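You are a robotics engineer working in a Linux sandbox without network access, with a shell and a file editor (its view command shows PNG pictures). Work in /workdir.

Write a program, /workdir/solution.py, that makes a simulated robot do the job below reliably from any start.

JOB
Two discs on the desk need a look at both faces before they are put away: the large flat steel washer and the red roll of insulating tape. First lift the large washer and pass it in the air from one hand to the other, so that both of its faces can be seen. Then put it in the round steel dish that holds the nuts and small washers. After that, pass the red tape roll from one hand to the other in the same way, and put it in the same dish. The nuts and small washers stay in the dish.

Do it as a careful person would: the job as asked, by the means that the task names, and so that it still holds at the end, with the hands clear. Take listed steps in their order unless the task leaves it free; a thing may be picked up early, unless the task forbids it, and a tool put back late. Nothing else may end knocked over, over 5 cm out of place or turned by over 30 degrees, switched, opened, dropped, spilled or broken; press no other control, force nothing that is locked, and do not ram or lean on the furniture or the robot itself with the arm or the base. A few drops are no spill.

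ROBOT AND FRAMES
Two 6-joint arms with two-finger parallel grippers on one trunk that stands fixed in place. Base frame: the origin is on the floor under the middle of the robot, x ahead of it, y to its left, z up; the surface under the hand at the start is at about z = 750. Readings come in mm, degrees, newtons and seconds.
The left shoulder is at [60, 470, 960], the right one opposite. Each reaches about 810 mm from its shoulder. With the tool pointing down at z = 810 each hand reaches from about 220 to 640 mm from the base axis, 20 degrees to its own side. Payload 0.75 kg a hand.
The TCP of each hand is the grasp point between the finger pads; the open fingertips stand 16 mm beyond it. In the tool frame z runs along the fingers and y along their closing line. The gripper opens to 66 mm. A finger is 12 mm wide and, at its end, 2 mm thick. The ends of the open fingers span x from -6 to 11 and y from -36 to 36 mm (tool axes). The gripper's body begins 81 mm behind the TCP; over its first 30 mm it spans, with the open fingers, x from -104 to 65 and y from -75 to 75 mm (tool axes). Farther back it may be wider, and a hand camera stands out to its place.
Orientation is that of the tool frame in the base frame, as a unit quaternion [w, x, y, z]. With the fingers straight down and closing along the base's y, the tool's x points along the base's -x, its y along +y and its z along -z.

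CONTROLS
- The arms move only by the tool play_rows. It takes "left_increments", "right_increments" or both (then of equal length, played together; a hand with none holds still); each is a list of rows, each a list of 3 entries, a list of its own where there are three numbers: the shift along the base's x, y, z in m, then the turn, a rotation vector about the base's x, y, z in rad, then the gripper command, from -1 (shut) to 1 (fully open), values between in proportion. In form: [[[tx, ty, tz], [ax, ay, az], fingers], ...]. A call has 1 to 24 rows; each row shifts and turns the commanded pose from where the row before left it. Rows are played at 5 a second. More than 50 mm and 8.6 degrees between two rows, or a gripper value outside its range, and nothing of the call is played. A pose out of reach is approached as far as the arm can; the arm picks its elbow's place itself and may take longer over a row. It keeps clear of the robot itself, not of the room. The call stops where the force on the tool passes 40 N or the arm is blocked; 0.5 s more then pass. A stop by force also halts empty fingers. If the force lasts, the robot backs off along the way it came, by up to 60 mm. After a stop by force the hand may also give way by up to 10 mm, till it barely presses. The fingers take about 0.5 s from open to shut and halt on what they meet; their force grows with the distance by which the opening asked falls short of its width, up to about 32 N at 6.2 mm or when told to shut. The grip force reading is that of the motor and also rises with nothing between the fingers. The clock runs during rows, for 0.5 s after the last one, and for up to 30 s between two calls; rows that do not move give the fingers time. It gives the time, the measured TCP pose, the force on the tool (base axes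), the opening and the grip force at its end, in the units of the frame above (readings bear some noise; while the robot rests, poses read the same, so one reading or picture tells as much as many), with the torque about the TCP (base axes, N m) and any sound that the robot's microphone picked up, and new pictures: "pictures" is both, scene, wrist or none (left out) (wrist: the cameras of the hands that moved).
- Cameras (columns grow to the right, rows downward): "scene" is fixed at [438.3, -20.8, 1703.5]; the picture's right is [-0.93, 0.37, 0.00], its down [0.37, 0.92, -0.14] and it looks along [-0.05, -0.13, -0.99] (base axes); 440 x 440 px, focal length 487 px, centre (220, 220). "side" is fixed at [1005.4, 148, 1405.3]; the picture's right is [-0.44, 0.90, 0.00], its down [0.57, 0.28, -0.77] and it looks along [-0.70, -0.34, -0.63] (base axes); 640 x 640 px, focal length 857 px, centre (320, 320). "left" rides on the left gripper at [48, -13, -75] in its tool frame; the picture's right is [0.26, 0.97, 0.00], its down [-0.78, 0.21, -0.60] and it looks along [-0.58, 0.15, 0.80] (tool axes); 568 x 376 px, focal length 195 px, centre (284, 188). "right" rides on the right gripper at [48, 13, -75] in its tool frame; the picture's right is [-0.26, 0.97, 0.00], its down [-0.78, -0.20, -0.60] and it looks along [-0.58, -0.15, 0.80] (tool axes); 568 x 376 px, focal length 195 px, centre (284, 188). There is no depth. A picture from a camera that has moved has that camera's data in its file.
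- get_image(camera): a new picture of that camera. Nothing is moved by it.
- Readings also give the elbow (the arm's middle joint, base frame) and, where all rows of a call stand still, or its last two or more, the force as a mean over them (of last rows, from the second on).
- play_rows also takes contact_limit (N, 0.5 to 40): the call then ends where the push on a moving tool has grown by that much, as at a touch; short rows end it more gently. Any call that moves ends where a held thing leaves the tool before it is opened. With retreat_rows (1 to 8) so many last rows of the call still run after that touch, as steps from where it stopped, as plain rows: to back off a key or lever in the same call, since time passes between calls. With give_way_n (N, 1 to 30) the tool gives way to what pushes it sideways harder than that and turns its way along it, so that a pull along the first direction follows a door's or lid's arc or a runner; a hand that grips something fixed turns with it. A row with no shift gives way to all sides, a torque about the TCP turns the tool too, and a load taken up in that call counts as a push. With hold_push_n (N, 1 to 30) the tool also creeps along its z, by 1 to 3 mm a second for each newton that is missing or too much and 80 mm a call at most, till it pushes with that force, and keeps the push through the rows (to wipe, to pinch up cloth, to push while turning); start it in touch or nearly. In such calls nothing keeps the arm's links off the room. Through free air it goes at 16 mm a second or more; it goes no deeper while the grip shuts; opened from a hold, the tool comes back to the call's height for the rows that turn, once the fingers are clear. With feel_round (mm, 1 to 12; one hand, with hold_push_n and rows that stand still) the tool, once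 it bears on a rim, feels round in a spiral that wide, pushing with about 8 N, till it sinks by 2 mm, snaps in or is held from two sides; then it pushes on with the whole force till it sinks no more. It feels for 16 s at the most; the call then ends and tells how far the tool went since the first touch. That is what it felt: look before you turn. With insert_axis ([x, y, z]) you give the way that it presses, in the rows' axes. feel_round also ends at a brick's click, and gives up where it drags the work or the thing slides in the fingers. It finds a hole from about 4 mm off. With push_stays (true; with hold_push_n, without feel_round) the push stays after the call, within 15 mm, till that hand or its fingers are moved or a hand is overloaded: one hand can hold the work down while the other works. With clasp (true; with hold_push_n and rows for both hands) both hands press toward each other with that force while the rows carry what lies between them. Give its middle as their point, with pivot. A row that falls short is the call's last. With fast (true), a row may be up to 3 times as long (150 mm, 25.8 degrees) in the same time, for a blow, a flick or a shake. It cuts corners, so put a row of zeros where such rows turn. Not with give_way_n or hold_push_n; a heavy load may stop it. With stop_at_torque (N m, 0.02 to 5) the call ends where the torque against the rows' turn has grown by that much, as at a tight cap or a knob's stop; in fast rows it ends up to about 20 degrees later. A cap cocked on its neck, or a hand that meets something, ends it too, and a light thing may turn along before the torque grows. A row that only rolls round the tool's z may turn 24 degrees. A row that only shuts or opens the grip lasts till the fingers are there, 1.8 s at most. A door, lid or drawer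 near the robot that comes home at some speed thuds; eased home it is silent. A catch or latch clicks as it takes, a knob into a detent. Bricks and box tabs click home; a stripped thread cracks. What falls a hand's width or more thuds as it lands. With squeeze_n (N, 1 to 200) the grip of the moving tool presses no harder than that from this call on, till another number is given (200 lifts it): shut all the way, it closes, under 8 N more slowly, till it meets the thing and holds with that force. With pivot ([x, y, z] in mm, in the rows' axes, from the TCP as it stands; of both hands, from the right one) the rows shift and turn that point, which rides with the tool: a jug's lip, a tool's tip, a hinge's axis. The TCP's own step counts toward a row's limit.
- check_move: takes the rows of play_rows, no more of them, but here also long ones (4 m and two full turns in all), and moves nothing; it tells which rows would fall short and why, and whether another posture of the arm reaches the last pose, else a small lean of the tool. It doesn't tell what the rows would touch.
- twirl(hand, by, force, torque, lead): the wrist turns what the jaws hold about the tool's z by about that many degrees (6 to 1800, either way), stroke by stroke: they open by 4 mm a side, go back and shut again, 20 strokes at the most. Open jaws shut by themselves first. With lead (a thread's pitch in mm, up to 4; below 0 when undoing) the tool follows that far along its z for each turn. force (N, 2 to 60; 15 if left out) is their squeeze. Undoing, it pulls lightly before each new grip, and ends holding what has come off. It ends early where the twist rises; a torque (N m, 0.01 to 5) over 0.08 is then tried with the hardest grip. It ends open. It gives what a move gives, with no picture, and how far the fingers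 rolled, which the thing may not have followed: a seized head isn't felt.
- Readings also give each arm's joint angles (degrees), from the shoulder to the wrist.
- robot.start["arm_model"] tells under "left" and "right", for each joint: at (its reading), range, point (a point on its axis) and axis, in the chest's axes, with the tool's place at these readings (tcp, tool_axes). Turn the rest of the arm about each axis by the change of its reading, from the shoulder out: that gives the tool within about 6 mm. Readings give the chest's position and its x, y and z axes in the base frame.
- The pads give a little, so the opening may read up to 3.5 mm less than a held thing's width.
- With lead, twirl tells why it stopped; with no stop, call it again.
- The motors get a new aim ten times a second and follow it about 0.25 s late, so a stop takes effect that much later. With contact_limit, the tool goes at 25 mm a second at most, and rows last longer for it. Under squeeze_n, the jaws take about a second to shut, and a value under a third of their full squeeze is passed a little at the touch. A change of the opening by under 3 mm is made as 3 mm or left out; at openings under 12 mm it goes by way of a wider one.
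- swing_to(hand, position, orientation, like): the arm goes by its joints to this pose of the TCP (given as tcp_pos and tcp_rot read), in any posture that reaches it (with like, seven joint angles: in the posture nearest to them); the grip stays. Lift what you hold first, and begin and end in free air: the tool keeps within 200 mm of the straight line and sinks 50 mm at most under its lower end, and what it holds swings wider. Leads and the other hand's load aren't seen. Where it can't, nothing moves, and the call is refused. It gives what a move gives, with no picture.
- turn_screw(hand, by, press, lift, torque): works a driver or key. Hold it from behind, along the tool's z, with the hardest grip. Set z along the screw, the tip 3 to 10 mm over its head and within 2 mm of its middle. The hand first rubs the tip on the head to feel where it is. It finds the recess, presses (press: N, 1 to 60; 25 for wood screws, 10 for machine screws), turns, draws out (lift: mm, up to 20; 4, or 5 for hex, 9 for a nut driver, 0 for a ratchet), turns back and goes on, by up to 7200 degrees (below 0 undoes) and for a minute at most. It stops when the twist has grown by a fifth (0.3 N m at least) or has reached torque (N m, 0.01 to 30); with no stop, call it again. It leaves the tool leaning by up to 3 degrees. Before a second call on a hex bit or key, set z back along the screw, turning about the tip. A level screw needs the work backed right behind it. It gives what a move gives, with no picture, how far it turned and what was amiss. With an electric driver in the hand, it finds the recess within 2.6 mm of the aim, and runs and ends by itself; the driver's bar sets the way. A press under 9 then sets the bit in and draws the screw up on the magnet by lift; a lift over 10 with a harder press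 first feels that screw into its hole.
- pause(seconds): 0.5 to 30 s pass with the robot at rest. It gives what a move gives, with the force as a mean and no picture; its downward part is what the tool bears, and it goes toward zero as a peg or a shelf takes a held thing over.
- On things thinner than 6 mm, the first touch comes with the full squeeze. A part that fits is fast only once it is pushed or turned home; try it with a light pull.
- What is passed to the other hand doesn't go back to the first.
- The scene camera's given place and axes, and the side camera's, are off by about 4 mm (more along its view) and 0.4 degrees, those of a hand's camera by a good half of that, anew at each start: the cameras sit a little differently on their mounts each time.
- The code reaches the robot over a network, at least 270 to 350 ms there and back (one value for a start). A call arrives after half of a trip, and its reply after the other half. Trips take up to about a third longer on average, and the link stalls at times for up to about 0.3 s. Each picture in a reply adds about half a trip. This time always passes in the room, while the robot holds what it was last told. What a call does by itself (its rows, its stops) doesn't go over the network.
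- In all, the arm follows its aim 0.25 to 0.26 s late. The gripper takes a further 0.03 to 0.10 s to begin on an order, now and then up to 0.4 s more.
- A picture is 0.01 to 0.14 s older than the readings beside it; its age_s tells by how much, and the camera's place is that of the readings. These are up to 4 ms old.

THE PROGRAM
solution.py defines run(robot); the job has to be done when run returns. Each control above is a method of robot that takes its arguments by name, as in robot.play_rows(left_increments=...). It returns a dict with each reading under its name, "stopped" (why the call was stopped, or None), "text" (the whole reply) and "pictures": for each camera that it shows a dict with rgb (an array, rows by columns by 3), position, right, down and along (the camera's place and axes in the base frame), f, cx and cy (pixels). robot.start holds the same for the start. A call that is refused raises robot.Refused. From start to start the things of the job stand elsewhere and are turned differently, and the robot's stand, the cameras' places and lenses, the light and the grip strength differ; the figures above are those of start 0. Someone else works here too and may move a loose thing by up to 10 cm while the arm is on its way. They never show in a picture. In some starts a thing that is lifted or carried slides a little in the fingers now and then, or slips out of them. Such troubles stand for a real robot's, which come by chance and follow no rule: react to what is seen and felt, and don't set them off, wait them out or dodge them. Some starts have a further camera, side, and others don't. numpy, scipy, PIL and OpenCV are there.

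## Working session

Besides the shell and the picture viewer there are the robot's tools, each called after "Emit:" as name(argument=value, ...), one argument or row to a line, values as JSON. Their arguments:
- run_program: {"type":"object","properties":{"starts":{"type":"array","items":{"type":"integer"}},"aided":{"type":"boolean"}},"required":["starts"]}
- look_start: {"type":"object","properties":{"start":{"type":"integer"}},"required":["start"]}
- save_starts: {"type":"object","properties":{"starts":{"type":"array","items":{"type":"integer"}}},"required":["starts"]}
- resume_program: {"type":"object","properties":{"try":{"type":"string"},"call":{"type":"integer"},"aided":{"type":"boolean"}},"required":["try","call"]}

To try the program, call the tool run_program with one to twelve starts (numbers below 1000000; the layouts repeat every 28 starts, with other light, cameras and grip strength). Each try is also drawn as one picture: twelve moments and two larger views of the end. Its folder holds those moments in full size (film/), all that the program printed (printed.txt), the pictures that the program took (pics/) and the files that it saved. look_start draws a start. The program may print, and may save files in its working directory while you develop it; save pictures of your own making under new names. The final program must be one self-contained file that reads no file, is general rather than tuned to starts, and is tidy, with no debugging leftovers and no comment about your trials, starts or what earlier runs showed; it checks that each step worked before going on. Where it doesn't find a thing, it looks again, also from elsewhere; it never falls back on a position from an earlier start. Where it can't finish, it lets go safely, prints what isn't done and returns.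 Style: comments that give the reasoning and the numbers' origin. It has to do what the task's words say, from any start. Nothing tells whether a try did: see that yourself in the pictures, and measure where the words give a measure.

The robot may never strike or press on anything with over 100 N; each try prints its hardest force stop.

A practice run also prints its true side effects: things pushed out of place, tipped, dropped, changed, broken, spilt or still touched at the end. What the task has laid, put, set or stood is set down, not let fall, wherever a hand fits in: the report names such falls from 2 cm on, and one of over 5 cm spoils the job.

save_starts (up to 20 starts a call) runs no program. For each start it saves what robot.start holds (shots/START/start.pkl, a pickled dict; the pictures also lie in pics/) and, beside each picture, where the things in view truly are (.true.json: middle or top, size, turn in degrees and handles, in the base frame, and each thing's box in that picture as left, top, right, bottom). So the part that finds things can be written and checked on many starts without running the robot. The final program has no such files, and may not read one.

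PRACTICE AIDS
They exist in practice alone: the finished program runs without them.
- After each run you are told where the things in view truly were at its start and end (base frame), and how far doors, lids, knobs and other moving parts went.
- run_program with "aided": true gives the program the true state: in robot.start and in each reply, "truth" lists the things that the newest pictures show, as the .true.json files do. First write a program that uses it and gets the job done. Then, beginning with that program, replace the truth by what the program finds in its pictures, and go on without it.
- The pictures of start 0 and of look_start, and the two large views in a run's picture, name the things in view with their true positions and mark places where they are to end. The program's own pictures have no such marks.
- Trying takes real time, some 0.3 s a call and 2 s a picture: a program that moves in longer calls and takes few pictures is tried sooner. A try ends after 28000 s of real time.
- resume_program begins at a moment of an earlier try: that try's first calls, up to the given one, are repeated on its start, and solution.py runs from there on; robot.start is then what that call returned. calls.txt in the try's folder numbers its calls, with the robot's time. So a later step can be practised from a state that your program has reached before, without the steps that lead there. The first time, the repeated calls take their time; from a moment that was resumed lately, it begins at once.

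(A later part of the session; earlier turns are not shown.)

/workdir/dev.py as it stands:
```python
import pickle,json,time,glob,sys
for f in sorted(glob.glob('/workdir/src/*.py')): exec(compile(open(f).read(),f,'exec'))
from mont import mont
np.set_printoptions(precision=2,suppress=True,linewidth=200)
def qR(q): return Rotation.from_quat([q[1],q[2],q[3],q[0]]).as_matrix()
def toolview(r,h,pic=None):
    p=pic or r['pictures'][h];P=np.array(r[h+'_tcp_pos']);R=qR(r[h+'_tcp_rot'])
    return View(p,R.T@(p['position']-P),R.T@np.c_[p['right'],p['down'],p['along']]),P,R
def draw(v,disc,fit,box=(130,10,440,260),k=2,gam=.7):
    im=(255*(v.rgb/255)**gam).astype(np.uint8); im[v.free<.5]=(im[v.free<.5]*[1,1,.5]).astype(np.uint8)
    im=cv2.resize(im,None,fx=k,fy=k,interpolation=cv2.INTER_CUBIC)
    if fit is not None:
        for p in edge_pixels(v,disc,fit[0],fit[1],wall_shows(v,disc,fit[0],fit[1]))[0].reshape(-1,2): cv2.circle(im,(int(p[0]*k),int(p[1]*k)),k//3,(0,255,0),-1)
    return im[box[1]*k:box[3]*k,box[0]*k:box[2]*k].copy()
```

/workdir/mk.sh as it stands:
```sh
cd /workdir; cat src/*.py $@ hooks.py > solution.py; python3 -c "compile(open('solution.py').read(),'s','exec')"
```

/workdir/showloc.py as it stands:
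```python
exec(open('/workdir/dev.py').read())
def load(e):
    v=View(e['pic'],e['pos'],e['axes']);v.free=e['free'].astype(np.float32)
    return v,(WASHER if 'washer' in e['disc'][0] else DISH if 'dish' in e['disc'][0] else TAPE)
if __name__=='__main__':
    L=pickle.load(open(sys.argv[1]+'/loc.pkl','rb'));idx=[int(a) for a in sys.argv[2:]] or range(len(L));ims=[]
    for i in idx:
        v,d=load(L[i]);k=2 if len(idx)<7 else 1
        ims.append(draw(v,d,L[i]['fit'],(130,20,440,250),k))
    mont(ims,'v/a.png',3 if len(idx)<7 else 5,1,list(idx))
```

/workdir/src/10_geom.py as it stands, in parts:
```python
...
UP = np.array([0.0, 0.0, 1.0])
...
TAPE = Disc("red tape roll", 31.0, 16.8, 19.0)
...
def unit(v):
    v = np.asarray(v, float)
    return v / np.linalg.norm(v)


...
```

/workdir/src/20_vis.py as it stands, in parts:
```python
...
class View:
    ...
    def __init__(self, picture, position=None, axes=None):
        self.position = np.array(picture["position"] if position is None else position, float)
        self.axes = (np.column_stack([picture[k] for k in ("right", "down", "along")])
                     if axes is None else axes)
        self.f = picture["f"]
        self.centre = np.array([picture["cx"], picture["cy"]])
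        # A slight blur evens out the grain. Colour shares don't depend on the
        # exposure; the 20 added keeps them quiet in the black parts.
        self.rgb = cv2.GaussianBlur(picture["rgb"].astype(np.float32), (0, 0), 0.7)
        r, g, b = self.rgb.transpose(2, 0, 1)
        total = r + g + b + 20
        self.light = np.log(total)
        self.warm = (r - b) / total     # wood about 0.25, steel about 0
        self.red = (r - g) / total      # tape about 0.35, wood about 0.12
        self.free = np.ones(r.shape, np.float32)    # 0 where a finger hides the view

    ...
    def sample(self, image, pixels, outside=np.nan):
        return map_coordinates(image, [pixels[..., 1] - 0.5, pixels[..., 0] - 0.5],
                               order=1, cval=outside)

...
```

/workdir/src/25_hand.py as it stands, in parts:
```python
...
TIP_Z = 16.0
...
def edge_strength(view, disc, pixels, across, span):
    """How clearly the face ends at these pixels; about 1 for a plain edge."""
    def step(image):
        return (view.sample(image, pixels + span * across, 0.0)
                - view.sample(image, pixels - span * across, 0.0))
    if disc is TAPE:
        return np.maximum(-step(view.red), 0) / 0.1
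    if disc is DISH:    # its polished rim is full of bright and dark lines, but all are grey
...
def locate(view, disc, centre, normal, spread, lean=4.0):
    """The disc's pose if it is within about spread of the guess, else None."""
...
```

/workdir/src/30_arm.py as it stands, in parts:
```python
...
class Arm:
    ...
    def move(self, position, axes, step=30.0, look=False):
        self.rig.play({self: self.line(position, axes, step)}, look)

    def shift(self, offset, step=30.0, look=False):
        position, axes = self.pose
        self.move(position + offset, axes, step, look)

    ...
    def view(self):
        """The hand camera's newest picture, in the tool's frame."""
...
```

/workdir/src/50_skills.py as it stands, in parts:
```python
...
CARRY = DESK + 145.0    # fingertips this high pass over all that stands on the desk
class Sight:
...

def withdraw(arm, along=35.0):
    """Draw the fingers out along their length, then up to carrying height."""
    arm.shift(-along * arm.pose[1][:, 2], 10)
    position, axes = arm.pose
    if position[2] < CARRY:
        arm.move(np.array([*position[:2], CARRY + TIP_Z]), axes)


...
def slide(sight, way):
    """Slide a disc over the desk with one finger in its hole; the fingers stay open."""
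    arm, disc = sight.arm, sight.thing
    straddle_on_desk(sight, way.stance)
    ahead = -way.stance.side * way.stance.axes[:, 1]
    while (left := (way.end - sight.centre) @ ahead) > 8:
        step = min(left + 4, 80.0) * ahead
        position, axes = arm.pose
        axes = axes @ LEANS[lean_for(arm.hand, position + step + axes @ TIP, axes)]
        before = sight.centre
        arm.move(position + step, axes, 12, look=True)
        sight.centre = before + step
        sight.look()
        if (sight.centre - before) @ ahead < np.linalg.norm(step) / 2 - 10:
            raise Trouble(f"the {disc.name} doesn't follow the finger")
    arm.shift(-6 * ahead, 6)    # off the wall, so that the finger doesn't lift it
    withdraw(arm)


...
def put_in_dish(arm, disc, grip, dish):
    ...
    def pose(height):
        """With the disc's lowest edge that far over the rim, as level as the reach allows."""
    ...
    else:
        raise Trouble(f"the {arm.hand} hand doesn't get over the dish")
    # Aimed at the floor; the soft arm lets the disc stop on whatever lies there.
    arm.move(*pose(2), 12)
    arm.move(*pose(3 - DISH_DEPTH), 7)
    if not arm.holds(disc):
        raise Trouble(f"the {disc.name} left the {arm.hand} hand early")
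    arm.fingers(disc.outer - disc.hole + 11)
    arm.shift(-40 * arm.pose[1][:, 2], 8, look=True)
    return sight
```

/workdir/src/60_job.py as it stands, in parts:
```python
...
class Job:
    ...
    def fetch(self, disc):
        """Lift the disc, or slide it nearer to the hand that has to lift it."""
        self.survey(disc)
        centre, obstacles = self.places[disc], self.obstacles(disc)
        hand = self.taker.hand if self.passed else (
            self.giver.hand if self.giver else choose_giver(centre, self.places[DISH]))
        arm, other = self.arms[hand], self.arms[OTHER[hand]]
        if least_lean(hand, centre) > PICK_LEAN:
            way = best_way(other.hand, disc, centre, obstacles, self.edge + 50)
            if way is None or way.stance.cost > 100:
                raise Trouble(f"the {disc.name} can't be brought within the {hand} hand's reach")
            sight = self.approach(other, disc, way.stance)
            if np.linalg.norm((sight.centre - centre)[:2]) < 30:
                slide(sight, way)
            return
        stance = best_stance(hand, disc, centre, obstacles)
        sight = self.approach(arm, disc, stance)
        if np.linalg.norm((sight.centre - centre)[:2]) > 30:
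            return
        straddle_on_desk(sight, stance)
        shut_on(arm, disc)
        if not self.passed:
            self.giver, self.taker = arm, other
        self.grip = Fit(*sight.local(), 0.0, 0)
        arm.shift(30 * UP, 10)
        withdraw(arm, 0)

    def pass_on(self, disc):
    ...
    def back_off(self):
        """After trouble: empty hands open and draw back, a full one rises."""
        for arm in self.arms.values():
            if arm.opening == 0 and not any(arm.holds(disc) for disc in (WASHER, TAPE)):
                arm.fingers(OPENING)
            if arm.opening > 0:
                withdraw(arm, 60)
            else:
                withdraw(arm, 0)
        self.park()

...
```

View /workdir/runs/007_start17/film.png

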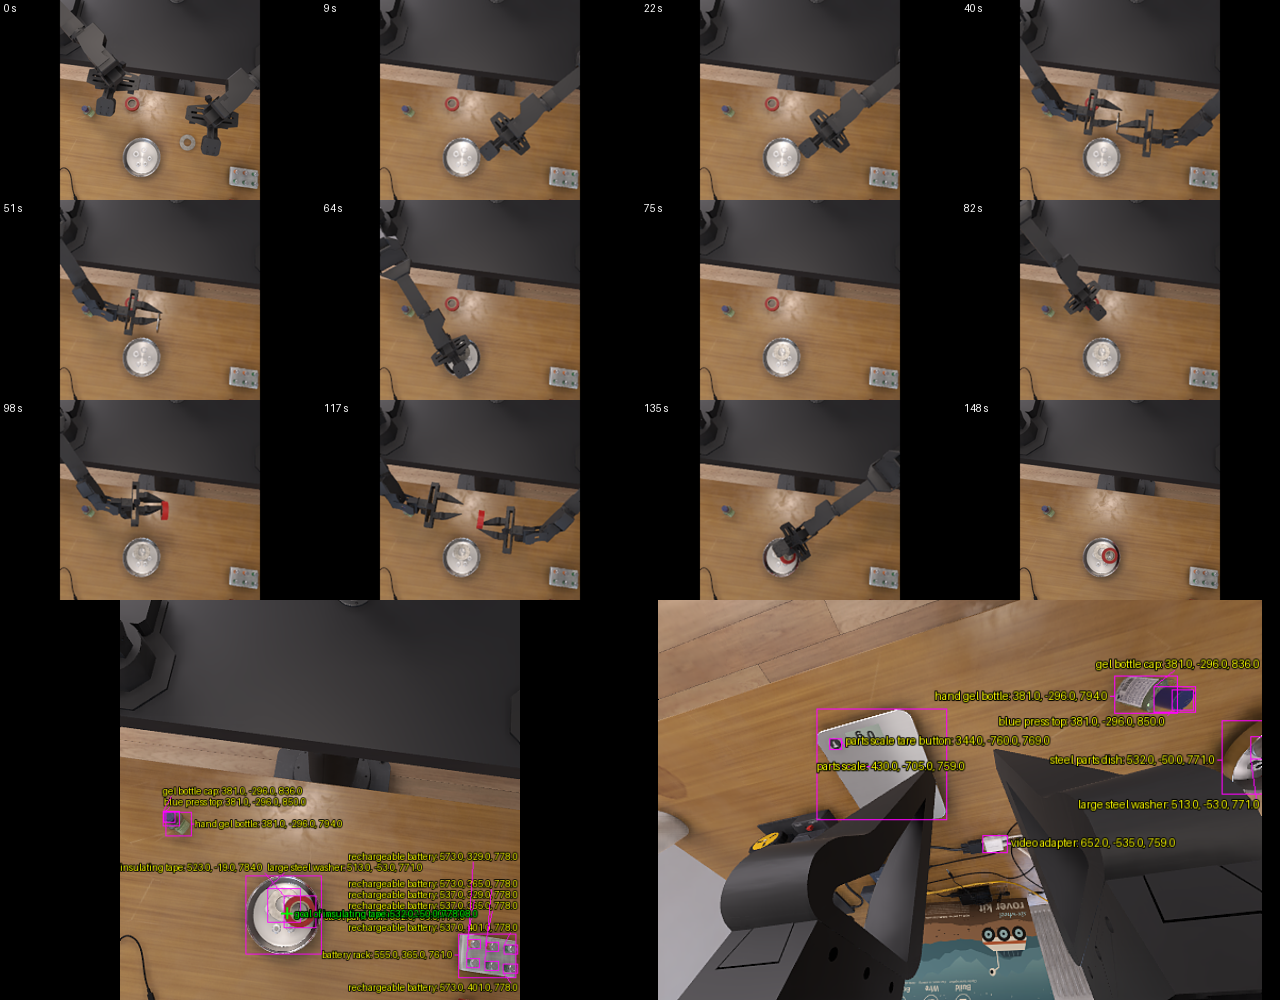

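```bash
cd /workdir; python3 showloc.py runs/007_start17 5 7 18 19 21 25
```

```text
(no output)
```

View /workdir/v/a.png

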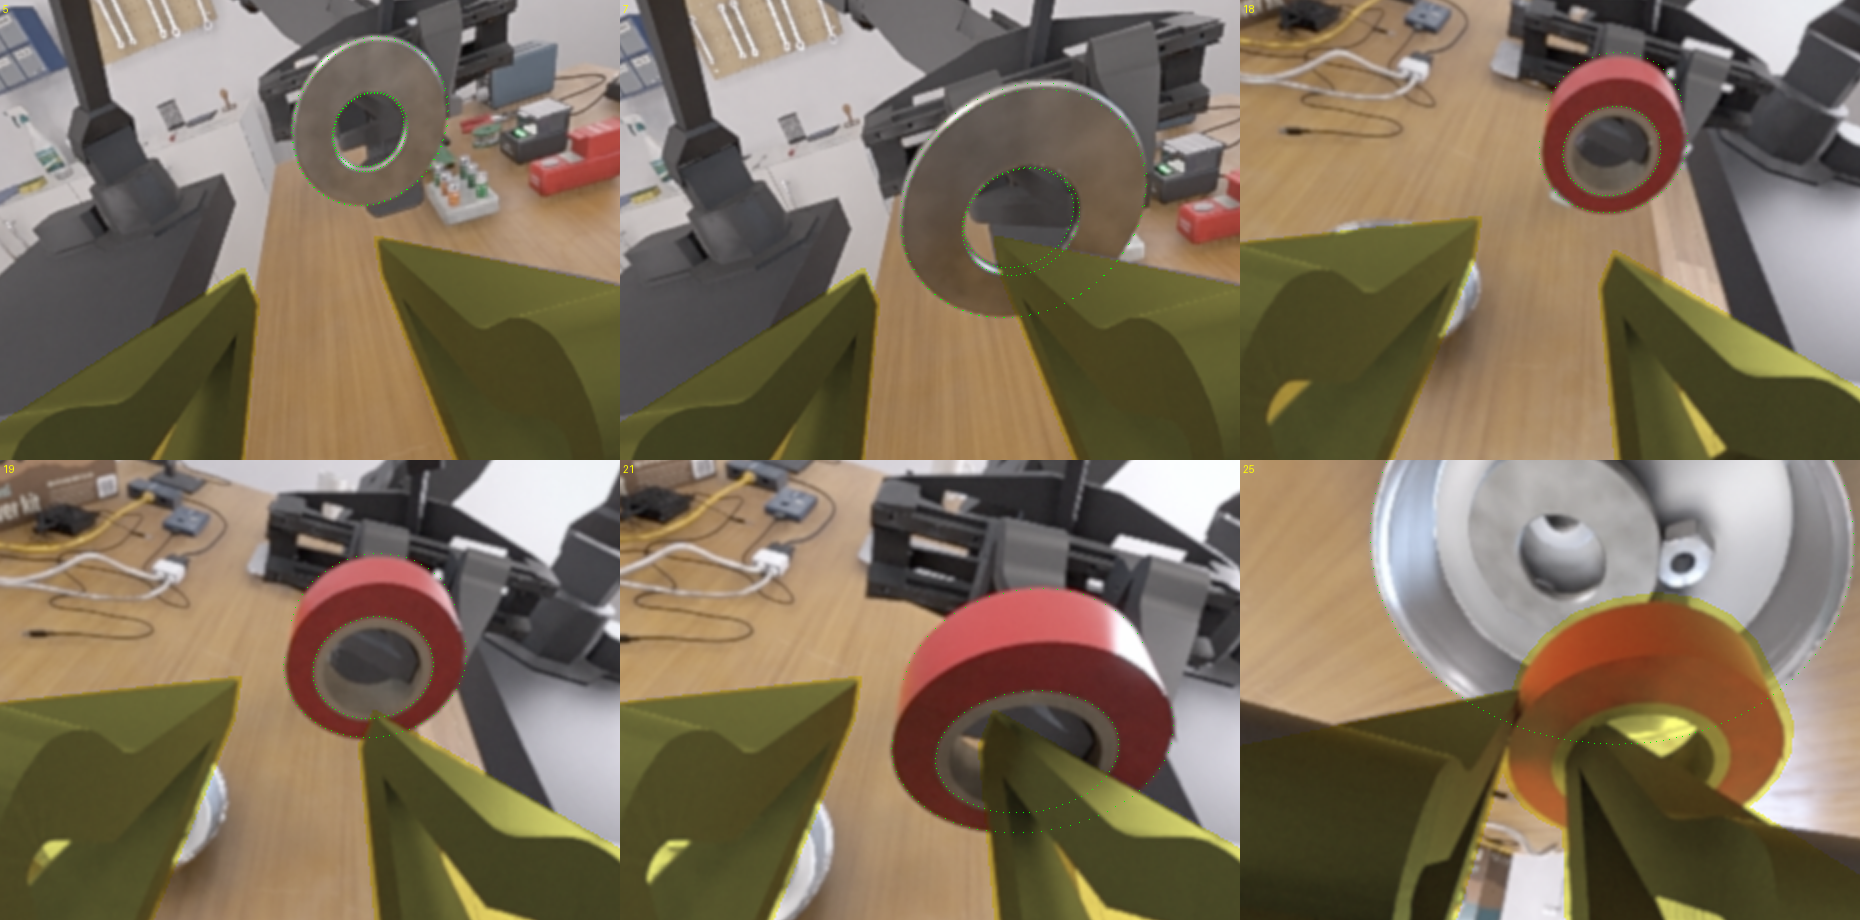

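```bash
cd /workdir; cat > reloc.py <<'E'
exec(open('/workdir/showloc.py').read().split("if __name__")[0])
def rerun(runs,name):
    for run in runs:
        L=pickle.load(open(run+'/loc.pkl','rb'))
        for i,e in enumerate(L):
            if name not in e['disc'][0]: continue
            v,d=load(e);f=locate(v,d,e['c'],e['n'],*e['a'],**e['k']);o=e['fit']
            yield run,i,o,f
if __name__=='__main__':
    for run,i,o,f in rerun(sys.argv[2:],sys.argv[1]):
        print(run[-12:],i,*((o[0],np.degrees(o[1][:2]),round(o[2],2)) if o else [None]),'->',*((f[0],np.degrees(f[1][:2]),round(f[2],2)) if f else [None]))
E
python3 - <<'E'
def sub(f,a,b):
    s=open(f).read(); assert s.count(a)==1,(f,a,s.count(a)); open(f,'w').write(s.replace(a,b))
sub('/workdir/src/20_vis.py','''        self.free =''','''        # Shares shift a blurred edge toward its darker side; this one doesn't.
        self.red_edge = (r - 1.35 * g) / cv2.GaussianBlur(total, (0, 0), 6)
        self.free =''')
sub('/workdir/src/25_hand.py','''    def step(image):
        return (view.sample(image, pixels + span * across, 0.0)
                - view.sample(image, pixels - span * across, 0.0))
    if disc is TAPE:
        return np.maximum(-step(view.red), 0) / 0.1''','''    def step(image, half=span):
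        return (view.sample(image, pixels + half * across, 0.0)
                - view.sample(image, pixels - half * across, 0.0))
    if disc is TAPE:
        return np.maximum(-step(view.red_edge), 0) / 0.1 * np.clip(-step(view.red, 3.0) / 0.08, 0, 1)''')
E
python3 reloc.py tape runs/007_start17
```

```text
/007_start17 13 [ -9.81  34.56 137.7 ] [2.86 0.6 ] 1.0 -> [-10.29  34.75 139.37] [2.89 0.37] 1.0
/007_start17 14 [-1.7  23.7  56.16] [-0.12 -0.46] 0.98 -> [-1.87 23.74 56.41] [-0.82 -0.05] 0.99
/007_start17 15 [ 4.63 22.23 26.73] [-1.12 -0.35] 0.98 -> [ 4.51 22.28 26.88] [-1.42 -0.07] 0.98
/007_start17 16 [ 4.18 23.86  2.8 ] [-0.75  0.29] 0.95 -> [ 4.1  23.86  2.82] [-1.15  0.54] 0.98
/007_start17 17 [ 1.93 23.66  2.94] [-0.68 -0.17] 0.93 -> [ 1.88 23.69  2.79] [-1.04  0.04] 0.94
/007_start17 18 [ 15.22  25.87 105.08] [-21.98   0.54] 0.72 -> [ 14.47  26.8  109.82] [-20.05   0.36] 0.93
/007_start17 19 [ 5.03 23.85 59.81] [-16.78  -0.03] 0.69 -> [ 4.36 24.25 61.23] [-15.39  -0.82] 0.9
/007_start17 20 [ 4.09 26.12 29.2 ] [-15.13  -1.52] 0.76 -> [ 3.99 26.09 28.92] [-15.24  -0.76] 0.9
/007_start17 21 [ 3.93 24.29  2.83] [-16.44  -0.  ] 0.7 -> [ 3.93 24.19  2.58] [-16.54   0.35] 0.87
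/007_start17 22 [ 1.28 24.07  3.34] [-16.24  -0.94] 0.86 -> [ 1.33 23.96  3.  ] [-16.52  -0.67] 0.9
/007_start17 24 [ 1.05 24.14  3.33] [-16.16   0.52] 0.98 -> [ 1.15 23.98  2.97] [-16.23   0.27] 1.0
```

```bash
cd /workdir; python3 - <<'E'
def sub(f,a,b):
    s=open(f).read(); assert s.count(a)==1,(f,a,s.count(a)); open(f,'w').write(s.replace(a,b))
f='/workdir/src/50_skills.py'
sub(f,'''def withdraw(arm, along=35.0):
    """Draw the fingers out along their length, then up to carrying height."""
    arm.shift(-along * arm.pose[1][:, 2], 10)
    position, axes = arm.pose
    if position[2] < CARRY:
        arm.move(np.array([*position[:2], CARRY + TIP_Z]), axes)
''','''def rise(arm):
    position, axes = arm.pose
    if position[2] < CARRY:
        arm.move(np.array([*position[:2], CARRY + TIP_Z]), axes)


def withdraw(arm, length, look=False):
    """Draw the open fingers out slowly along their length. Where they point down the way is
    steeper, as the arm is slow to rise and would drag the disc along."""
    back = -arm.pose[1][:, 2]
    arm.shift(length * unit(back + (back[2] > 0.6) * UP), 10, look)
''')
sub(f,'''    withdraw(arm)
''','''    withdraw(arm, 35)
    rise(arm)
''')
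sub(f,'''    arm.shift(-40 * arm.pose[1][:, 2], 8, look=True)
''','''    withdraw(arm, 45, look=True)
''')
f='/workdir/src/60_job.py'
sub(f,'''        arm.shift(30 * UP, 10)
        withdraw(arm, 0)''','''        arm.shift(30 * UP, 10)
        rise(arm)''')
sub(f,'''        withdraw(arm, 0)
        self.done''','''        rise(arm)
        self.done''')
sub(f,'''                withdraw(arm, 60)
            else:
                withdraw(arm, 0)''','''                withdraw(arm, 60)
            rise(arm)''')
E
bash mk.sh
```

```text
(no output)
```

Emit:
run_program(
  starts=[0,2,5,7],
)

```text
start 0: the program ran to its end; ended at 316 s after 124 calls; force stops 1, the hardest at 40 N; side effects: big washer on the floor; big washer was dropped, not set down; large steel washer was let fall 77 cm into its place; picture: runs/008_start0/film.png
truly, at the start (base frame, mm): large steel washer middle [432.0, -24.0, 752.0], turned -147.0 degrees; steel parts dish middle [611.0, -138.0, 771.0], turned 155.0 degrees; insulating tape middle [436.0, -219.0, 759.0], turned 44.0 degrees; blue press top middle [431.0, -447.0, 850.0], turned to 0.0 degrees (shut 0.0, open 20.0); gel bottle cap middle [431.0, -447.0, 836.0], turned 154.0 degrees; hand gel bottle middle [431.0, -447.0, 794.0], turned 154.0 degrees; nut middle [580.0, -143.0, 768.0], turned 155.0 degrees; nut middle [598.0, -165.0, 768.0], turned -165.0 degrees; nut middle [625.0, -167.0, 768.0], turned 165.0 degrees; washer middle [606.0, -111.0, 765.0], turned 155.0 degrees; washer middle [638.0, -127.0, 765.0], turned 155.0 degrees
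truly, at the end (base frame, mm): large steel washer middle [76.0, -228.0, 47.0], turned 78.0 degrees; steel parts dish middle [611.0, -138.0, 771.0], turned 155.0 degrees; insulating tape middle [436.0, -219.0, 759.0], turned 44.0 degrees; blue press top middle [431.0, -447.0, 850.0], turned to 0.0 degrees (shut 0.0, open 20.0); gel bottle cap middle [431.0, -447.0, 836.0], turned 154.0 degrees; hand gel bottle middle [431.0, -447.0, 794.0], turned 154.0 degrees; parts scale tare button middle [394.0, -710.0, 769.0], slid to -0.0 (shut 0.0, open 2.0); parts scale middle [480.0, -655.0, 759.0], turned -90.0 degrees; circuit board middle [605.0, 595.0, 757.0], turned -90.0 degrees; battery rack middle [605.0, 415.0, 761.0], turned -90.0 degrees
truly, parts that move: blue press top turns from 0 (shut) to 20 (open) degrees: 0 at the start, 0 to 0 on the way, 0 at the end; parts scale tare button slides from 0 (shut) to 2 (open) mm: -0 at the start, -0 to -0 on the way, -0 at the end; motor test rig lid turns from 0 (shut) to 125 (open) degrees: -0 at the start, -0 to -0 on the way, -0 at the end; battery tester lid turns from 0 (shut) to 125 (open) degrees: -0 at the start, -0 to -0 on the way, -0 at the end; front thumb screw turns from 0 (shut) to 720 (open) degrees: 0 at the start, 0 to 0 on the way, 0 at the end; back thumb screw turns from 0 (shut) to 720 (open) degrees: 0 at the start, 0 to 0 on the way, 0 at the end; motor switch slides from 0 (shut) to 12 (open) mm: 0 at the start, 0 to 0 on the way, 0 at the end
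large washer: stopped in row 4 (left hand): the force on the tool passed its limit at 40 N (the readings are from after the stop); the commanded pose is now the measured one
large washer: stopped in row 16 (left hand): the held thing left the tool; the commanded pose is now the measured one
large washer: stopped in row 24 (left hand): the held thing left the tool; the commanded pose is now the measured one
large washer: the right hand's camera doesn't find the large washer
large washer: no camera finds the large washer
large washer: no camera finds the large washer
large washer: no camera finds the large washer
large washer: no camera finds the large washer
large washer: no camera finds the large washer
large washer: no camera finds the large washer
not done large washer

start 2: the program ran to its end; ended at 281 s after 118 calls; force stops 12, the hardest at 43 N; side effects: none; picture: runs/008_start2/film.png
truly, at the start (base frame, mm): large steel washer middle [281.0, 205.0, 752.0], turned -74.0 degrees; steel parts dish middle [520.0, 166.0, 771.0], turned -90.0 degrees; insulating tape middle [295.0, 16.0, 759.0], turned -78.0 degrees; blue press top middle [381.0, -126.0, 850.0], turned to 0.0 degrees (shut 0.0, open 20.0); gel bottle cap middle [381.0, -126.0, 836.0], turned 154.0 degrees; hand gel bottle middle [381.0, -126.0, 794.0], turned 154.0 degrees; washer middle [498.0, 150.0, 765.0], turned -90.0 degrees; nut middle [538.0, 140.0, 768.0], turned -90.0 degrees; washer middle [498.0, 186.0, 765.0], turned -90.0 degrees; nut middle [550.0, 166.0, 768.0], turned -50.0 degrees; nut middle [540.0, 191.0, 768.0], turned -80.0 degrees; rechargeable battery middle [537.0, 429.0, 778.0], turned 95.0 degrees; rechargeable battery middle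 [537.0, 465.0, 778.0], turned 58.0 degrees; rechargeable battery middle [573.0, 429.0, 778.0], turned -16.0 degrees; rechargeable battery middle [573.0, 465.0, 778.0], turned -53.0 degrees; battery rack middle [555.0, 465.0, 761.0], turned -90.0 degrees
truly, at the end (base frame, mm): large steel washer middle [292.0, 192.0, 752.0], turned -76.0 degrees; steel parts dish middle [520.0, 166.0, 771.0], turned -90.0 degrees; insulating tape middle [295.0, 16.0, 759.0], turned -78.0 degrees; washer middle [498.0, 186.0, 765.0], turned -90.0 degrees; washer middle [498.0, 150.0, 765.0], turned -90.0 degrees; nut middle [538.0, 140.0, 768.0], turned -90.0 degrees; nut middle [540.0, 191.0, 768.0], turned -80.0 degrees; nut middle [550.0, 166.0, 768.0], turned -50.0 degrees; parts scale tare button middle [344.0, -660.0, 769.0], slid to -0.0 (shut 0.0, open 2.0); parts scale middle [430.0, -605.0, 759.0], turned -90.0 degrees; hand gel bottle middle [381.0, -126.0, 794.0], turned 154.0 degrees; gel bottle cap middle [381.0, -126.0, 836.0], turned 154.0 degrees; blue press top middle [381.0, -126.0, 850.0], turned to 0.0 degrees (shut 0.0, open 20.0); rechargeable battery middle [537.0, 429.0, 778.0], turned 95.0 degrees; rechargeable battery middle [573.0, 429.0, 778.0], turned -16.0 degrees; rechargeable battery middle [537.0, 465.0, 778.0], turned 58.0 degrees
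truly, parts that move: blue press top turns from 0 (shut) to 20 (open) degrees: 0 at the start, 0 to 0 on the way, 0 at the end; parts scale tare button slides from 0 (shut) to 2 (open) mm: -0 at the start, -0 to -0 on the way, -0 at the end; test button slides from 0 (shut) to 2 (open) mm: -0 at the start, -0 to -0 on the way, -0 at the end; battery tester lid turns from 0 (shut) to 125 (open) degrees: -0 at the start, -0 to -0 on the way, -0 at the end
large washer: stopped in row 3 (left hand): the force on the tool passed its limit at 40 N (the readings are from after the stop); the commanded pose is now the measured one
large washer: stopped in row 2 (left hand): the force on the tool passed its limit at 41 N (the readings are from after the stop); the commanded pose is now the measured one
large washer: stopped in row 3 (left hand): the force on the tool passed its limit at 41 N (the readings are from after the stop); the commanded pose is now the measured one
large washer: stopped in row 3 (left hand): the force on the tool passed its limit at 41 N (the readings are from after the stop); the commanded pose is now the measured one
large washer: stopped in row 2 (left hand): the force on the tool passed its limit at 41 N (the readings are from after the stop); the commanded pose is now the measured one
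large washer: stopped in row 3 (left hand): the force on the tool passed its limit at 43 N (the readings are from after the stop); the commanded pose is now the measured one
large washer: stopped in row 3 (left hand): the force on the tool passed its limit at 40 N (the readings are from after the stop); the commanded pose is now the measured one
large washer: stopped in row 3 (left hand): the force on the tool passed its limit at 41 N (the readings are from after the stop); the commanded pose is now the measured one
large washer: stopped in row 2 (left hand): the force on the tool passed its limit at 40 N (the readings are from after the stop); the commanded pose is now the measured one
large washer: stopped in row 3 (left hand): the force on the tool passed its limit at 41 N (the readings are from after the stop); the commanded pose is now the measured one
large washer: stopped in row 3 (left hand): the force on the tool passed its limit at 40 N (the readings are from after the stop); the commanded pose is now the measured one
large washer: stopped in row 3 (left hand): the force on the tool passed its limit at 43 N (the readings are from after the stop); the commanded pose is now the measured one
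not done large washer

start 5: the program ran to its end; ended at 194 s after 75 calls; force stops 0; side effects: none; picture: runs/008_start5/film.png
truly, at the start (base frame, mm): large steel washer middle [429.0, 79.0, 752.0], turned 178.0 degrees; steel parts dish middle [603.0, 17.0, 771.0], turned -86.0 degrees; insulating tape middle [346.0, -63.0, 759.0], turned 38.0 degrees; blue press top middle [431.0, -258.0, 850.0], turned to 0.0 degrees (shut 0.0, open 20.0); gel bottle cap middle [431.0, -258.0, 836.0], turned 154.0 degrees; hand gel bottle middle [431.0, -258.0, 794.0], turned 154.0 degrees; washer middle [580.0, 35.0, 765.0], turned -86.0 degrees; washer middle [582.0, -1.0, 765.0], turned -86.0 degrees; nut middle [621.0, 43.0, 768.0], turned -76.0 degrees; nut middle [633.0, 19.0, 768.0], turned -46.0 degrees; nut middle [623.0, -8.0, 768.0], turned -86.0 degrees; rechargeable battery middle [587.0, 379.0, 778.0], turned 95.0 degrees
truly, at the end (base frame, mm): large steel washer middle [593.0, 37.0, 772.0], turned -168.0 degrees; steel parts dish middle [603.0, 17.0, 771.0], turned -86.0 degrees; insulating tape middle [587.0, 39.0, 783.0], turned -24.0 degrees; parts scale tare button middle [394.0, -710.0, 769.0], slid to -0.0 (shut 0.0, open 2.0); parts scale middle [480.0, -655.0, 759.0], turned -90.0 degrees; blue press top middle [431.0, -258.0, 850.0], turned to 0.0 degrees (shut 0.0, open 20.0); gel bottle cap middle [431.0, -258.0, 836.0], turned 154.0 degrees; hand gel bottle middle [431.0, -258.0, 794.0], turned 154.0 degrees; battery rack middle [605.0, 415.0, 761.0], turned -90.0 degrees; motor test rig lid middle [561.0, -850.0, 807.0], turned to -0.0 degrees (shut 0.0, open 125.0)
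truly, parts that move: blue press top turns from 0 (shut) to 20 (open) degrees: 0 at the start, 0 to 0 on the way, 0 at the end; parts scale tare button slides from 0 (shut) to 2 (open) mm: -0 at the start, -0 to -0 on the way, -0 at the end; motor test rig lid turns from 0 (shut) to 125 (open) degrees: -0 at the start, -0 to -0 on the way, -0 at the end; test button slides from 0 (shut) to 2 (open) mm: -0 at the start, -0 to -0 on the way, -0 at the end; battery tester lid turns from 0 (shut) to 125 (open) degrees: -0 at the start, -0 to -0 on the way, -0 at the end
large washer: the right hand's fingers didn't get round the large washer's wall
large washer: the right hand's fingers didn't get round the large washer's wall

start 7: the program ran to its end; ended at 295 s after 124 calls; force stops 9, the hardest at 42 N; side effects: big washer is still touched; picture: runs/008_start7/film.png
truly, at the start (base frame, mm): large steel washer middle [422.0, 310.0, 752.0], turned -91.0 degrees; steel parts dish middle [554.0, 108.0, 771.0], turned -179.0 degrees; insulating tape middle [387.0, 75.0, 759.0], turned 165.0 degrees; blue press top middle [381.0, -161.0, 850.0], turned to 0.0 degrees (shut 0.0, open 20.0); gel bottle cap middle [381.0, -161.0, 836.0], turned 154.0 degrees; hand gel bottle middle [381.0, -161.0, 794.0], turned 154.0 degrees; nut middle [528.0, 89.0, 768.0], turned -179.0 degrees; nut middle [555.0, 78.0, 768.0], turned -139.0 degrees; washer middle [537.0, 129.0, 765.0], turned -179.0 degrees; rechargeable battery middle [537.0, 429.0, 778.0], turned 95.0 degrees; nut middle [579.0, 88.0, 768.0], turned -169.0 degrees; rechargeable battery middle [537.0, 465.0, 778.0], turned 58.0 degrees; washer middle [573.0, 130.0, 765.0],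 turned -179.0 degrees; rechargeable battery middle [573.0, 429.0, 778.0], turned -16.0 degrees; rechargeable battery middle [537.0, 501.0, 778.0], turned 21.0 degrees; rechargeable battery middle [573.0, 465.0, 778.0], turned -53.0 degrees
truly, at the end (base frame, mm): large steel washer middle [425.0, 4.0, 973.0], turned 74.0 degrees; steel parts dish middle [554.0, 108.0, 771.0], turned -179.0 degrees; insulating tape middle [387.0, 75.0, 759.0], turned 165.0 degrees; blue press top middle [381.0, -161.0, 850.0], turned to 0.0 degrees (shut 0.0, open 20.0); gel bottle cap middle [381.0, -161.0, 836.0], turned 154.0 degrees; nut middle [528.0, 89.0, 768.0], turned -179.0 degrees; hand gel bottle middle [381.0, -161.0, 794.0], turned 154.0 degrees; nut middle [555.0, 78.0, 768.0], turned -139.0 degrees; washer middle [537.0, 129.0, 765.0], turned -179.0 degrees; nut middle [579.0, 88.0, 768.0], turned -169.0 degrees; parts scale tare button middle [344.0, -660.0, 769.0], slid to -0.0 (shut 0.0, open 2.0); washer middle [573.0, 130.0, 765.0], turned -179.0 degrees; parts scale middle [430.0, -605.0, 759.0], turned -90.0 degrees; motor test rig lid middle [511.0, -800.0, 807.0], turned to -0.0 degrees (shut 0.0, open 125.0); front thumb screw middle [639.0, -510.0, 758.0], turned to 0.0 degrees (shut 0.0, open 720.0); motor test rig middle [504.0, -857.0, 779.0], turned -90.0 degrees
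truly, parts that move: blue press top turns from 0 (shut) to 20 (open) degrees: 0 at the start, 0 to 0 on the way, 0 at the end; front thumb screw turns from 0 (shut) to 720 (open) degrees: 0 at the start, 0 to 0 on the way, 0 at the end; test button slides from 0 (shut) to 2 (open) mm: -0 at the start, -0 to -0 on the way, -0 at the end; battery charger lid turns from 0 (shut) to 125 (open) degrees: -0 at the start, -0 to -0 on the way, -0 at the end; motor test rig lid turns from 0 (shut) to 125 (open) degrees: -0 at the start, -0 to -0 on the way, -0 at the end; battery tester lid turns from 0 (shut) to 125 (open) degrees: -0 at the start, -0 to -0 on the way, -0 at the end; parts scale tare button slides from 0 (shut) to 2 (open) mm: -0 at the start, -0 to -0 on the way, -0 at the end
large washer: stopped in row 6 (left hand): the force on the tool passed its limit at 40 N (the readings are from after the stop); the commanded pose is now the measured one
large washer: stopped in row 4 (left hand): the force on the tool passed its limit at 42 N (the readings are from after the stop); the commanded pose is now the measured one
large washer: stopped in row 4 (left hand): the force on the tool passed its limit at 40 N (the readings are from after the stop); the commanded pose is now the measured one
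large washer: stopped in row 5 (left hand): the force on the tool passed its limit at 40 N (the readings are from after the stop); the commanded pose is now the measured one
large washer: stopped in row 5 (left hand): the force on the tool passed its limit at 40 N (the readings are from after the stop); the commanded pose is now the measured one
large washer: stopped in row 4 (left hand): the force on the tool passed its limit at 40 N (the readings are from after the stop); the commanded pose is now the measured one
large washer: stopped in row 4 (right hand): the force on the tool passed its limit at 40 N (the readings are from after the stop); the commanded pose is now the measured one
large washer: stopped in row 4 (right hand): the force on the tool passed its limit at 40 N (the readings are from after the stop); the commanded pose is now the measured one
large washer: stopped in row 4 (right hand): the force on the tool passed its limit at 40 N (the readings are from after the stop); the commanded pose is now the measured one
not done large washer
```

```bash
cd /workdir; cut -c1-170 runs/008_start0/dbg.txt | head -75; grep real runs/008*/dbg.txt
```

```text
== fetch large washer t0
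  search e roll 440 [ 426. -214.  769.] 0.193
  search washer 440 [422. -20. 754.] 0.143
  search l dish 440 [ 600. -134.  792.] 0.158
  plan best_stance left yaw -84 side 1 cost 11 
  tr l t10 [396.2  -9.8 911.4] err [ -0.9   3.4 -12.6] [0.1 0.9 0.4] F [-16  22  -3] w 35.0 q [ 53  45  52   6  74 -32] tilt 11
  loc 0 washer guess [ 10.6  27.1 145. ] [-10.7  -0.9] fit [ -3.1  39.7 145.2] [-9.5 -3.1] 1.0 144
    at [430.3 -29.6 754.2] [-2.3  0.9]
  mo l t13 [404.9 -23.2 809.5] err [-1.5  2.9 -0.4] [ 0.5 -0.  -0.3] F [ 5 -6  6] w 35.0 q [ 53  51  58   6  58 -33] tilt 14
  loc 1 washer guess [ 0.1 25.7 56.3] [-12.5   0.1] fit [-0.9 23.9 56.5] [-10.5  -0.7] 0.92 118
    at [428.2 -29.9 753.8] [-2.8  1.9]
  mo l t14 [403.6 -30.5 781. ] err [-0.1 -0.7  0.2] [-0.  -0.  -0.4] F [-14  20   5] w 35.0 q [ 54  55  56   6  56 -33] tilt 14
  loc 2 washer guess [ 4.4 24.7 27. ] [-12.  -0.] fit [ 2.1 25.3 27.6] [-14.6  -0.5] 0.88 98
    at [429.  -32.8 753.7] [-2.9  0.5]
  mo l t16 [404.9 -38.  758.4] err [2.  0.  9.1] [-0.4 -0.2  0.7] F [  8 -10   1] w 34.6 q [ 54  58  54   6  54 -32] tilt 16
!! TROUBLE stopped in row 4 (left hand): the force on the tool passed its limit at 40 N (the readings are from after the stop); the commanded pose is now the measured one
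== back_off t16
  mo l t19 [404.4 -30.3 826.9] err [-1.7  0.6 -7.7] [ 0.8  0.5 -0.4] F [ 15 -22  -6] w 35.0 q [ 54  51  56   6  59 -32] tilt 15
  mo l t21 [402.7 -29.7 911. ] err [1.2 0.5 0.8] [-0.  -0.2  0.1] F [-3  2 -8] w 35.0 q [ 54  46  47   5  73 -30] tilt 15
  mo r t23 [ 327.2 -540.3 1081.4] err [1.7 0.1 0.7] [0.1 0.2 0.1] F [-6  2 -8] w 66.1 q [-15 -15 102   1  94 -15] tilt 1
== fetch large washer t28
  search e roll 440 [ 426. -214.  769.] 0.193
  search washer 440 [422. -20. 754.] 0.143
  search l dish 440 [ 600. -134.  792.] 0.157
  plan best_stance left yaw -84 side 1 cost 11 
  tr l t34 [396.2  -9.8 911.4] err [ -1.7   2.2 -12.1] [0.4 0.9 0.5] F [-15  22  -2] w 35.0 q [ 53  45  51   6  75 -31] tilt 11
  loc 3 washer guess [ 11.1  27.8 145.3] [-10.5  -0.8] fit [ -2.8  40.6 147.2] [-7.6 -4.4] 1.0 144
    at [426.4 -26.3 751.1] [-3.9  2.4]
  mo l t36 [401.5 -23.8 807. ] err [-1.3  3.5 -0.7] [ 0.2 -0.1 -0.4] F [ 4 -5  6] w 35.0 q [ 54  52  58   3  59 -31] tilt 12
  loc 4 washer guess [-0.1 25.4 55.9] [-8.8  0.1] fit [-4.9 25.  55.9] [-9.7 -1.6] 0.93 113
    at [425.8 -31.5 751.6] [-4.7  1.9]
  mo l t38 [401.3 -33.1 778.8] err [ 1.  -0.5  0.4] [0.  0.  0.2] F [-12  19   4] w 35.0 q [ 55  56  54   2  57 -30] tilt 13
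  loc 5 washer guess [ 4.1 23.6 27.3] [-9.9 -0. ] fit [ 2.4 25.5 26.1] [-11.6   0.4] 0.85 94
    at [428.  -33.1 753.2] [-4.4  1. ]
  mo l t40 [404.  -38.4 757.8] err [ 0.  -0.4 10. ] [-0.  -0.3 -0.4] F [-17  28  16] w 35.3 q [ 55  58  53   3  55 -31] tilt 14
  loc 6 washer guess [ 6.2 24.4 13.7] [-12.    0.3] fit [ 5.7 25.6 14.1] [-13.2   1.5] 0.86 93
    at [429.4 -33.6 753.2] [-3.7  0.5]
  fingers l 0 -> 18.5 gf 32.2 moved [-0.5 -5.1  0.1] F [-9.3, 13.4, 11.0]
  mo l t44 [403.5 -43.9 797.9] err [ -3.2   6.4 -19.3] [1.7 1.3 0.2] F [ 0 -2 -9] w 18.5 q [ 55  57  53   4  57 -30] tilt 13
  mo l t46 [400.3 -37.5 911. ] err [-2.3  6.   6. ] [-0.2 -0.4 -0. ] F [ -4   6 -10] w 17.8 q [ 55  47  46   3  74 -30] tilt 14
== pass_on large washer t46
  tr l t50 [466.9  14.7 977.6] err [-78.9 -43.  -31.8] [ 14.4 -68.8 -55.6] F [ 6 -5  2] w 0.0 q [44 40 61 45 67 26] tilt 44
!! TROUBLE stopped in row 16 (left hand): the held thing left the tool; the commanded pose is now the measured one | 
== back_off t50
  fingers l 35.0 -> 35.0 gf 0.1 moved [ 0.1  0.7 -0.3] F [6.6, -6.1, 1.2]
  mo l t54 [ 397.    -7.1 1001.2] err [-0.6 -2.4 -6.7] [ 0.2  0.3 -0.3] F [-2  1 -9] w 35.0 q [42 37 57 43 74 29] tilt 44
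  mo r t56 [ 330.1 -541.3 1071.5] err [ 1.5 -0.8  6.7] [-0.5 -1.4  0. ] F [ 2  0 -7] w 66.1 q [-15 -15 102   0  93 -15] tilt 0
== fetch large washer t61
  search e roll 440 [ 426. -214.  769.] 0.192
  search washer 440 [404.  62. 754.] 0.155
  search l dish 440 [ 600. -134.  792.] 0.157
  plan best_stance left yaw -50 side 1 cost 0 
  tr l t67 [387.5  43.5 911. ] err [  1.5   2.7 -11. ] [ 0.9 -0.   0.1] F [-16  21  -2] w 35.0 q [52 41 58 -1 82  3] tilt 1
  loc 7 washer guess [  0.7  20.2 146.2] [0.6 0.6] fit [-16.6  26.1 144.5] [ 3.2 -0.1] 1.0 144
    at [414.2  56.4 754.7] [-2.2  1.5]
  mo l t69 [397.7  37.9 810.7] err [-2.7  2.1  0.7] [ 0.4  0.1 -0.2] F [ 4 -5  6] w 35.0 q [52 47 65 -1 66  3] tilt 2
  loc 8 washer guess [-0.1 25.  56.8] [0.3 0.2] fit [-1.  22.6 57.1] [-0.6 -1.2] 0.96 122
    at [412.7  53.3 754.1] [-2.4  0.7]
  mo l t71 [396.3  34.8 781.1] err [0.2 1.2 1. ] [-0.2  0.2 -0. ] F [-12  17   4] w 35.0 q [53 50 64 -1 64  3] tilt 2
  loc 9 washer guess [ 2.8 23.7 27.9] [-0.1 -0.3] fit [ 1.9 23.8 28.7] [ 0.2 -1.5] 0.92 105
    at [413.1  52.5 753. ] [-2.9  0.4]
  mo l t73 [396.7  34.  757. ] err [0.3 0.1 8.2] [-0.2 -0.1  0.8] F [-9 12 16] w 35.0 q [53 52 64 -2 62  5] tilt 3
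  loc 10 washer guess [ 3.4 24.2 12.1] [-0.2 -0. ] fit [ 2.4 24.  12.4] [-0.6 -0.4] 0.87 93
    at [413.6  51.5 752.7] [-2.9  0.1]
  fingers l 0 -> 18.5 gf 32.3 moved [ 1.3 -1.7  0.5] F [-12.0, 17.3, 11.7]
  mo l t76 [398.3  32.4 795.7] err [ -3.1   3.3 -16.6] [ 1.3  0.8 -0.3] F [ -2   3 -10] w 18.5 q [53 51 63 -3 64  5] tilt 3
  mo l t78 [395.2  35.7 911. ] err [ 1.9 -4.9  1.4] [-0.4  0.3 -0. ] F [ -2   3 -10] w 18.5 q [53 44 51 -2 84  4] tilt 2
== pass_on large washer t78
  tr l t85 [464.1  13.  980.5] err [-25.4 -16.3 -10.9] [ 7.5 -7.9 -8.4] F [-3  1  0] w 0.0 q [34 39 82 96 63 52] tilt 81
!! TROUBLE stopped in row 24 (left hand): the held thing left the tool; the commanded pose is now the measured one | 
== back_off t85
  fingers l 35.0 -> 35.0 gf 0.1 moved [0.  0.  0.1] F [-2.0, 0.5, -0.8]
  mo l t89 [446.6  55.4 979. ] err [-1.  -0.3 -2.9] [ 0.3  0.5 -0. ] F [ 16 -10  -6] w 35.0 q [28 34 90 94 68 50] tilt 81
  mo r t91 [ 328.2 -540.  1079.6] err [ 2.2 -0.   2.7] [-0.2 -0.1 -0. ] F [-4  0 -7] w 66.1 q [-15 -15 102   0  93 -14] tilt 0
== fetch large washer t96
runs/008_start0/dbg.txt:real 386
runs/008_start2/dbg.txt:real 279
runs/008_start5/dbg.txt:real 232
runs/008_start7/dbg.txt:real 345
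```

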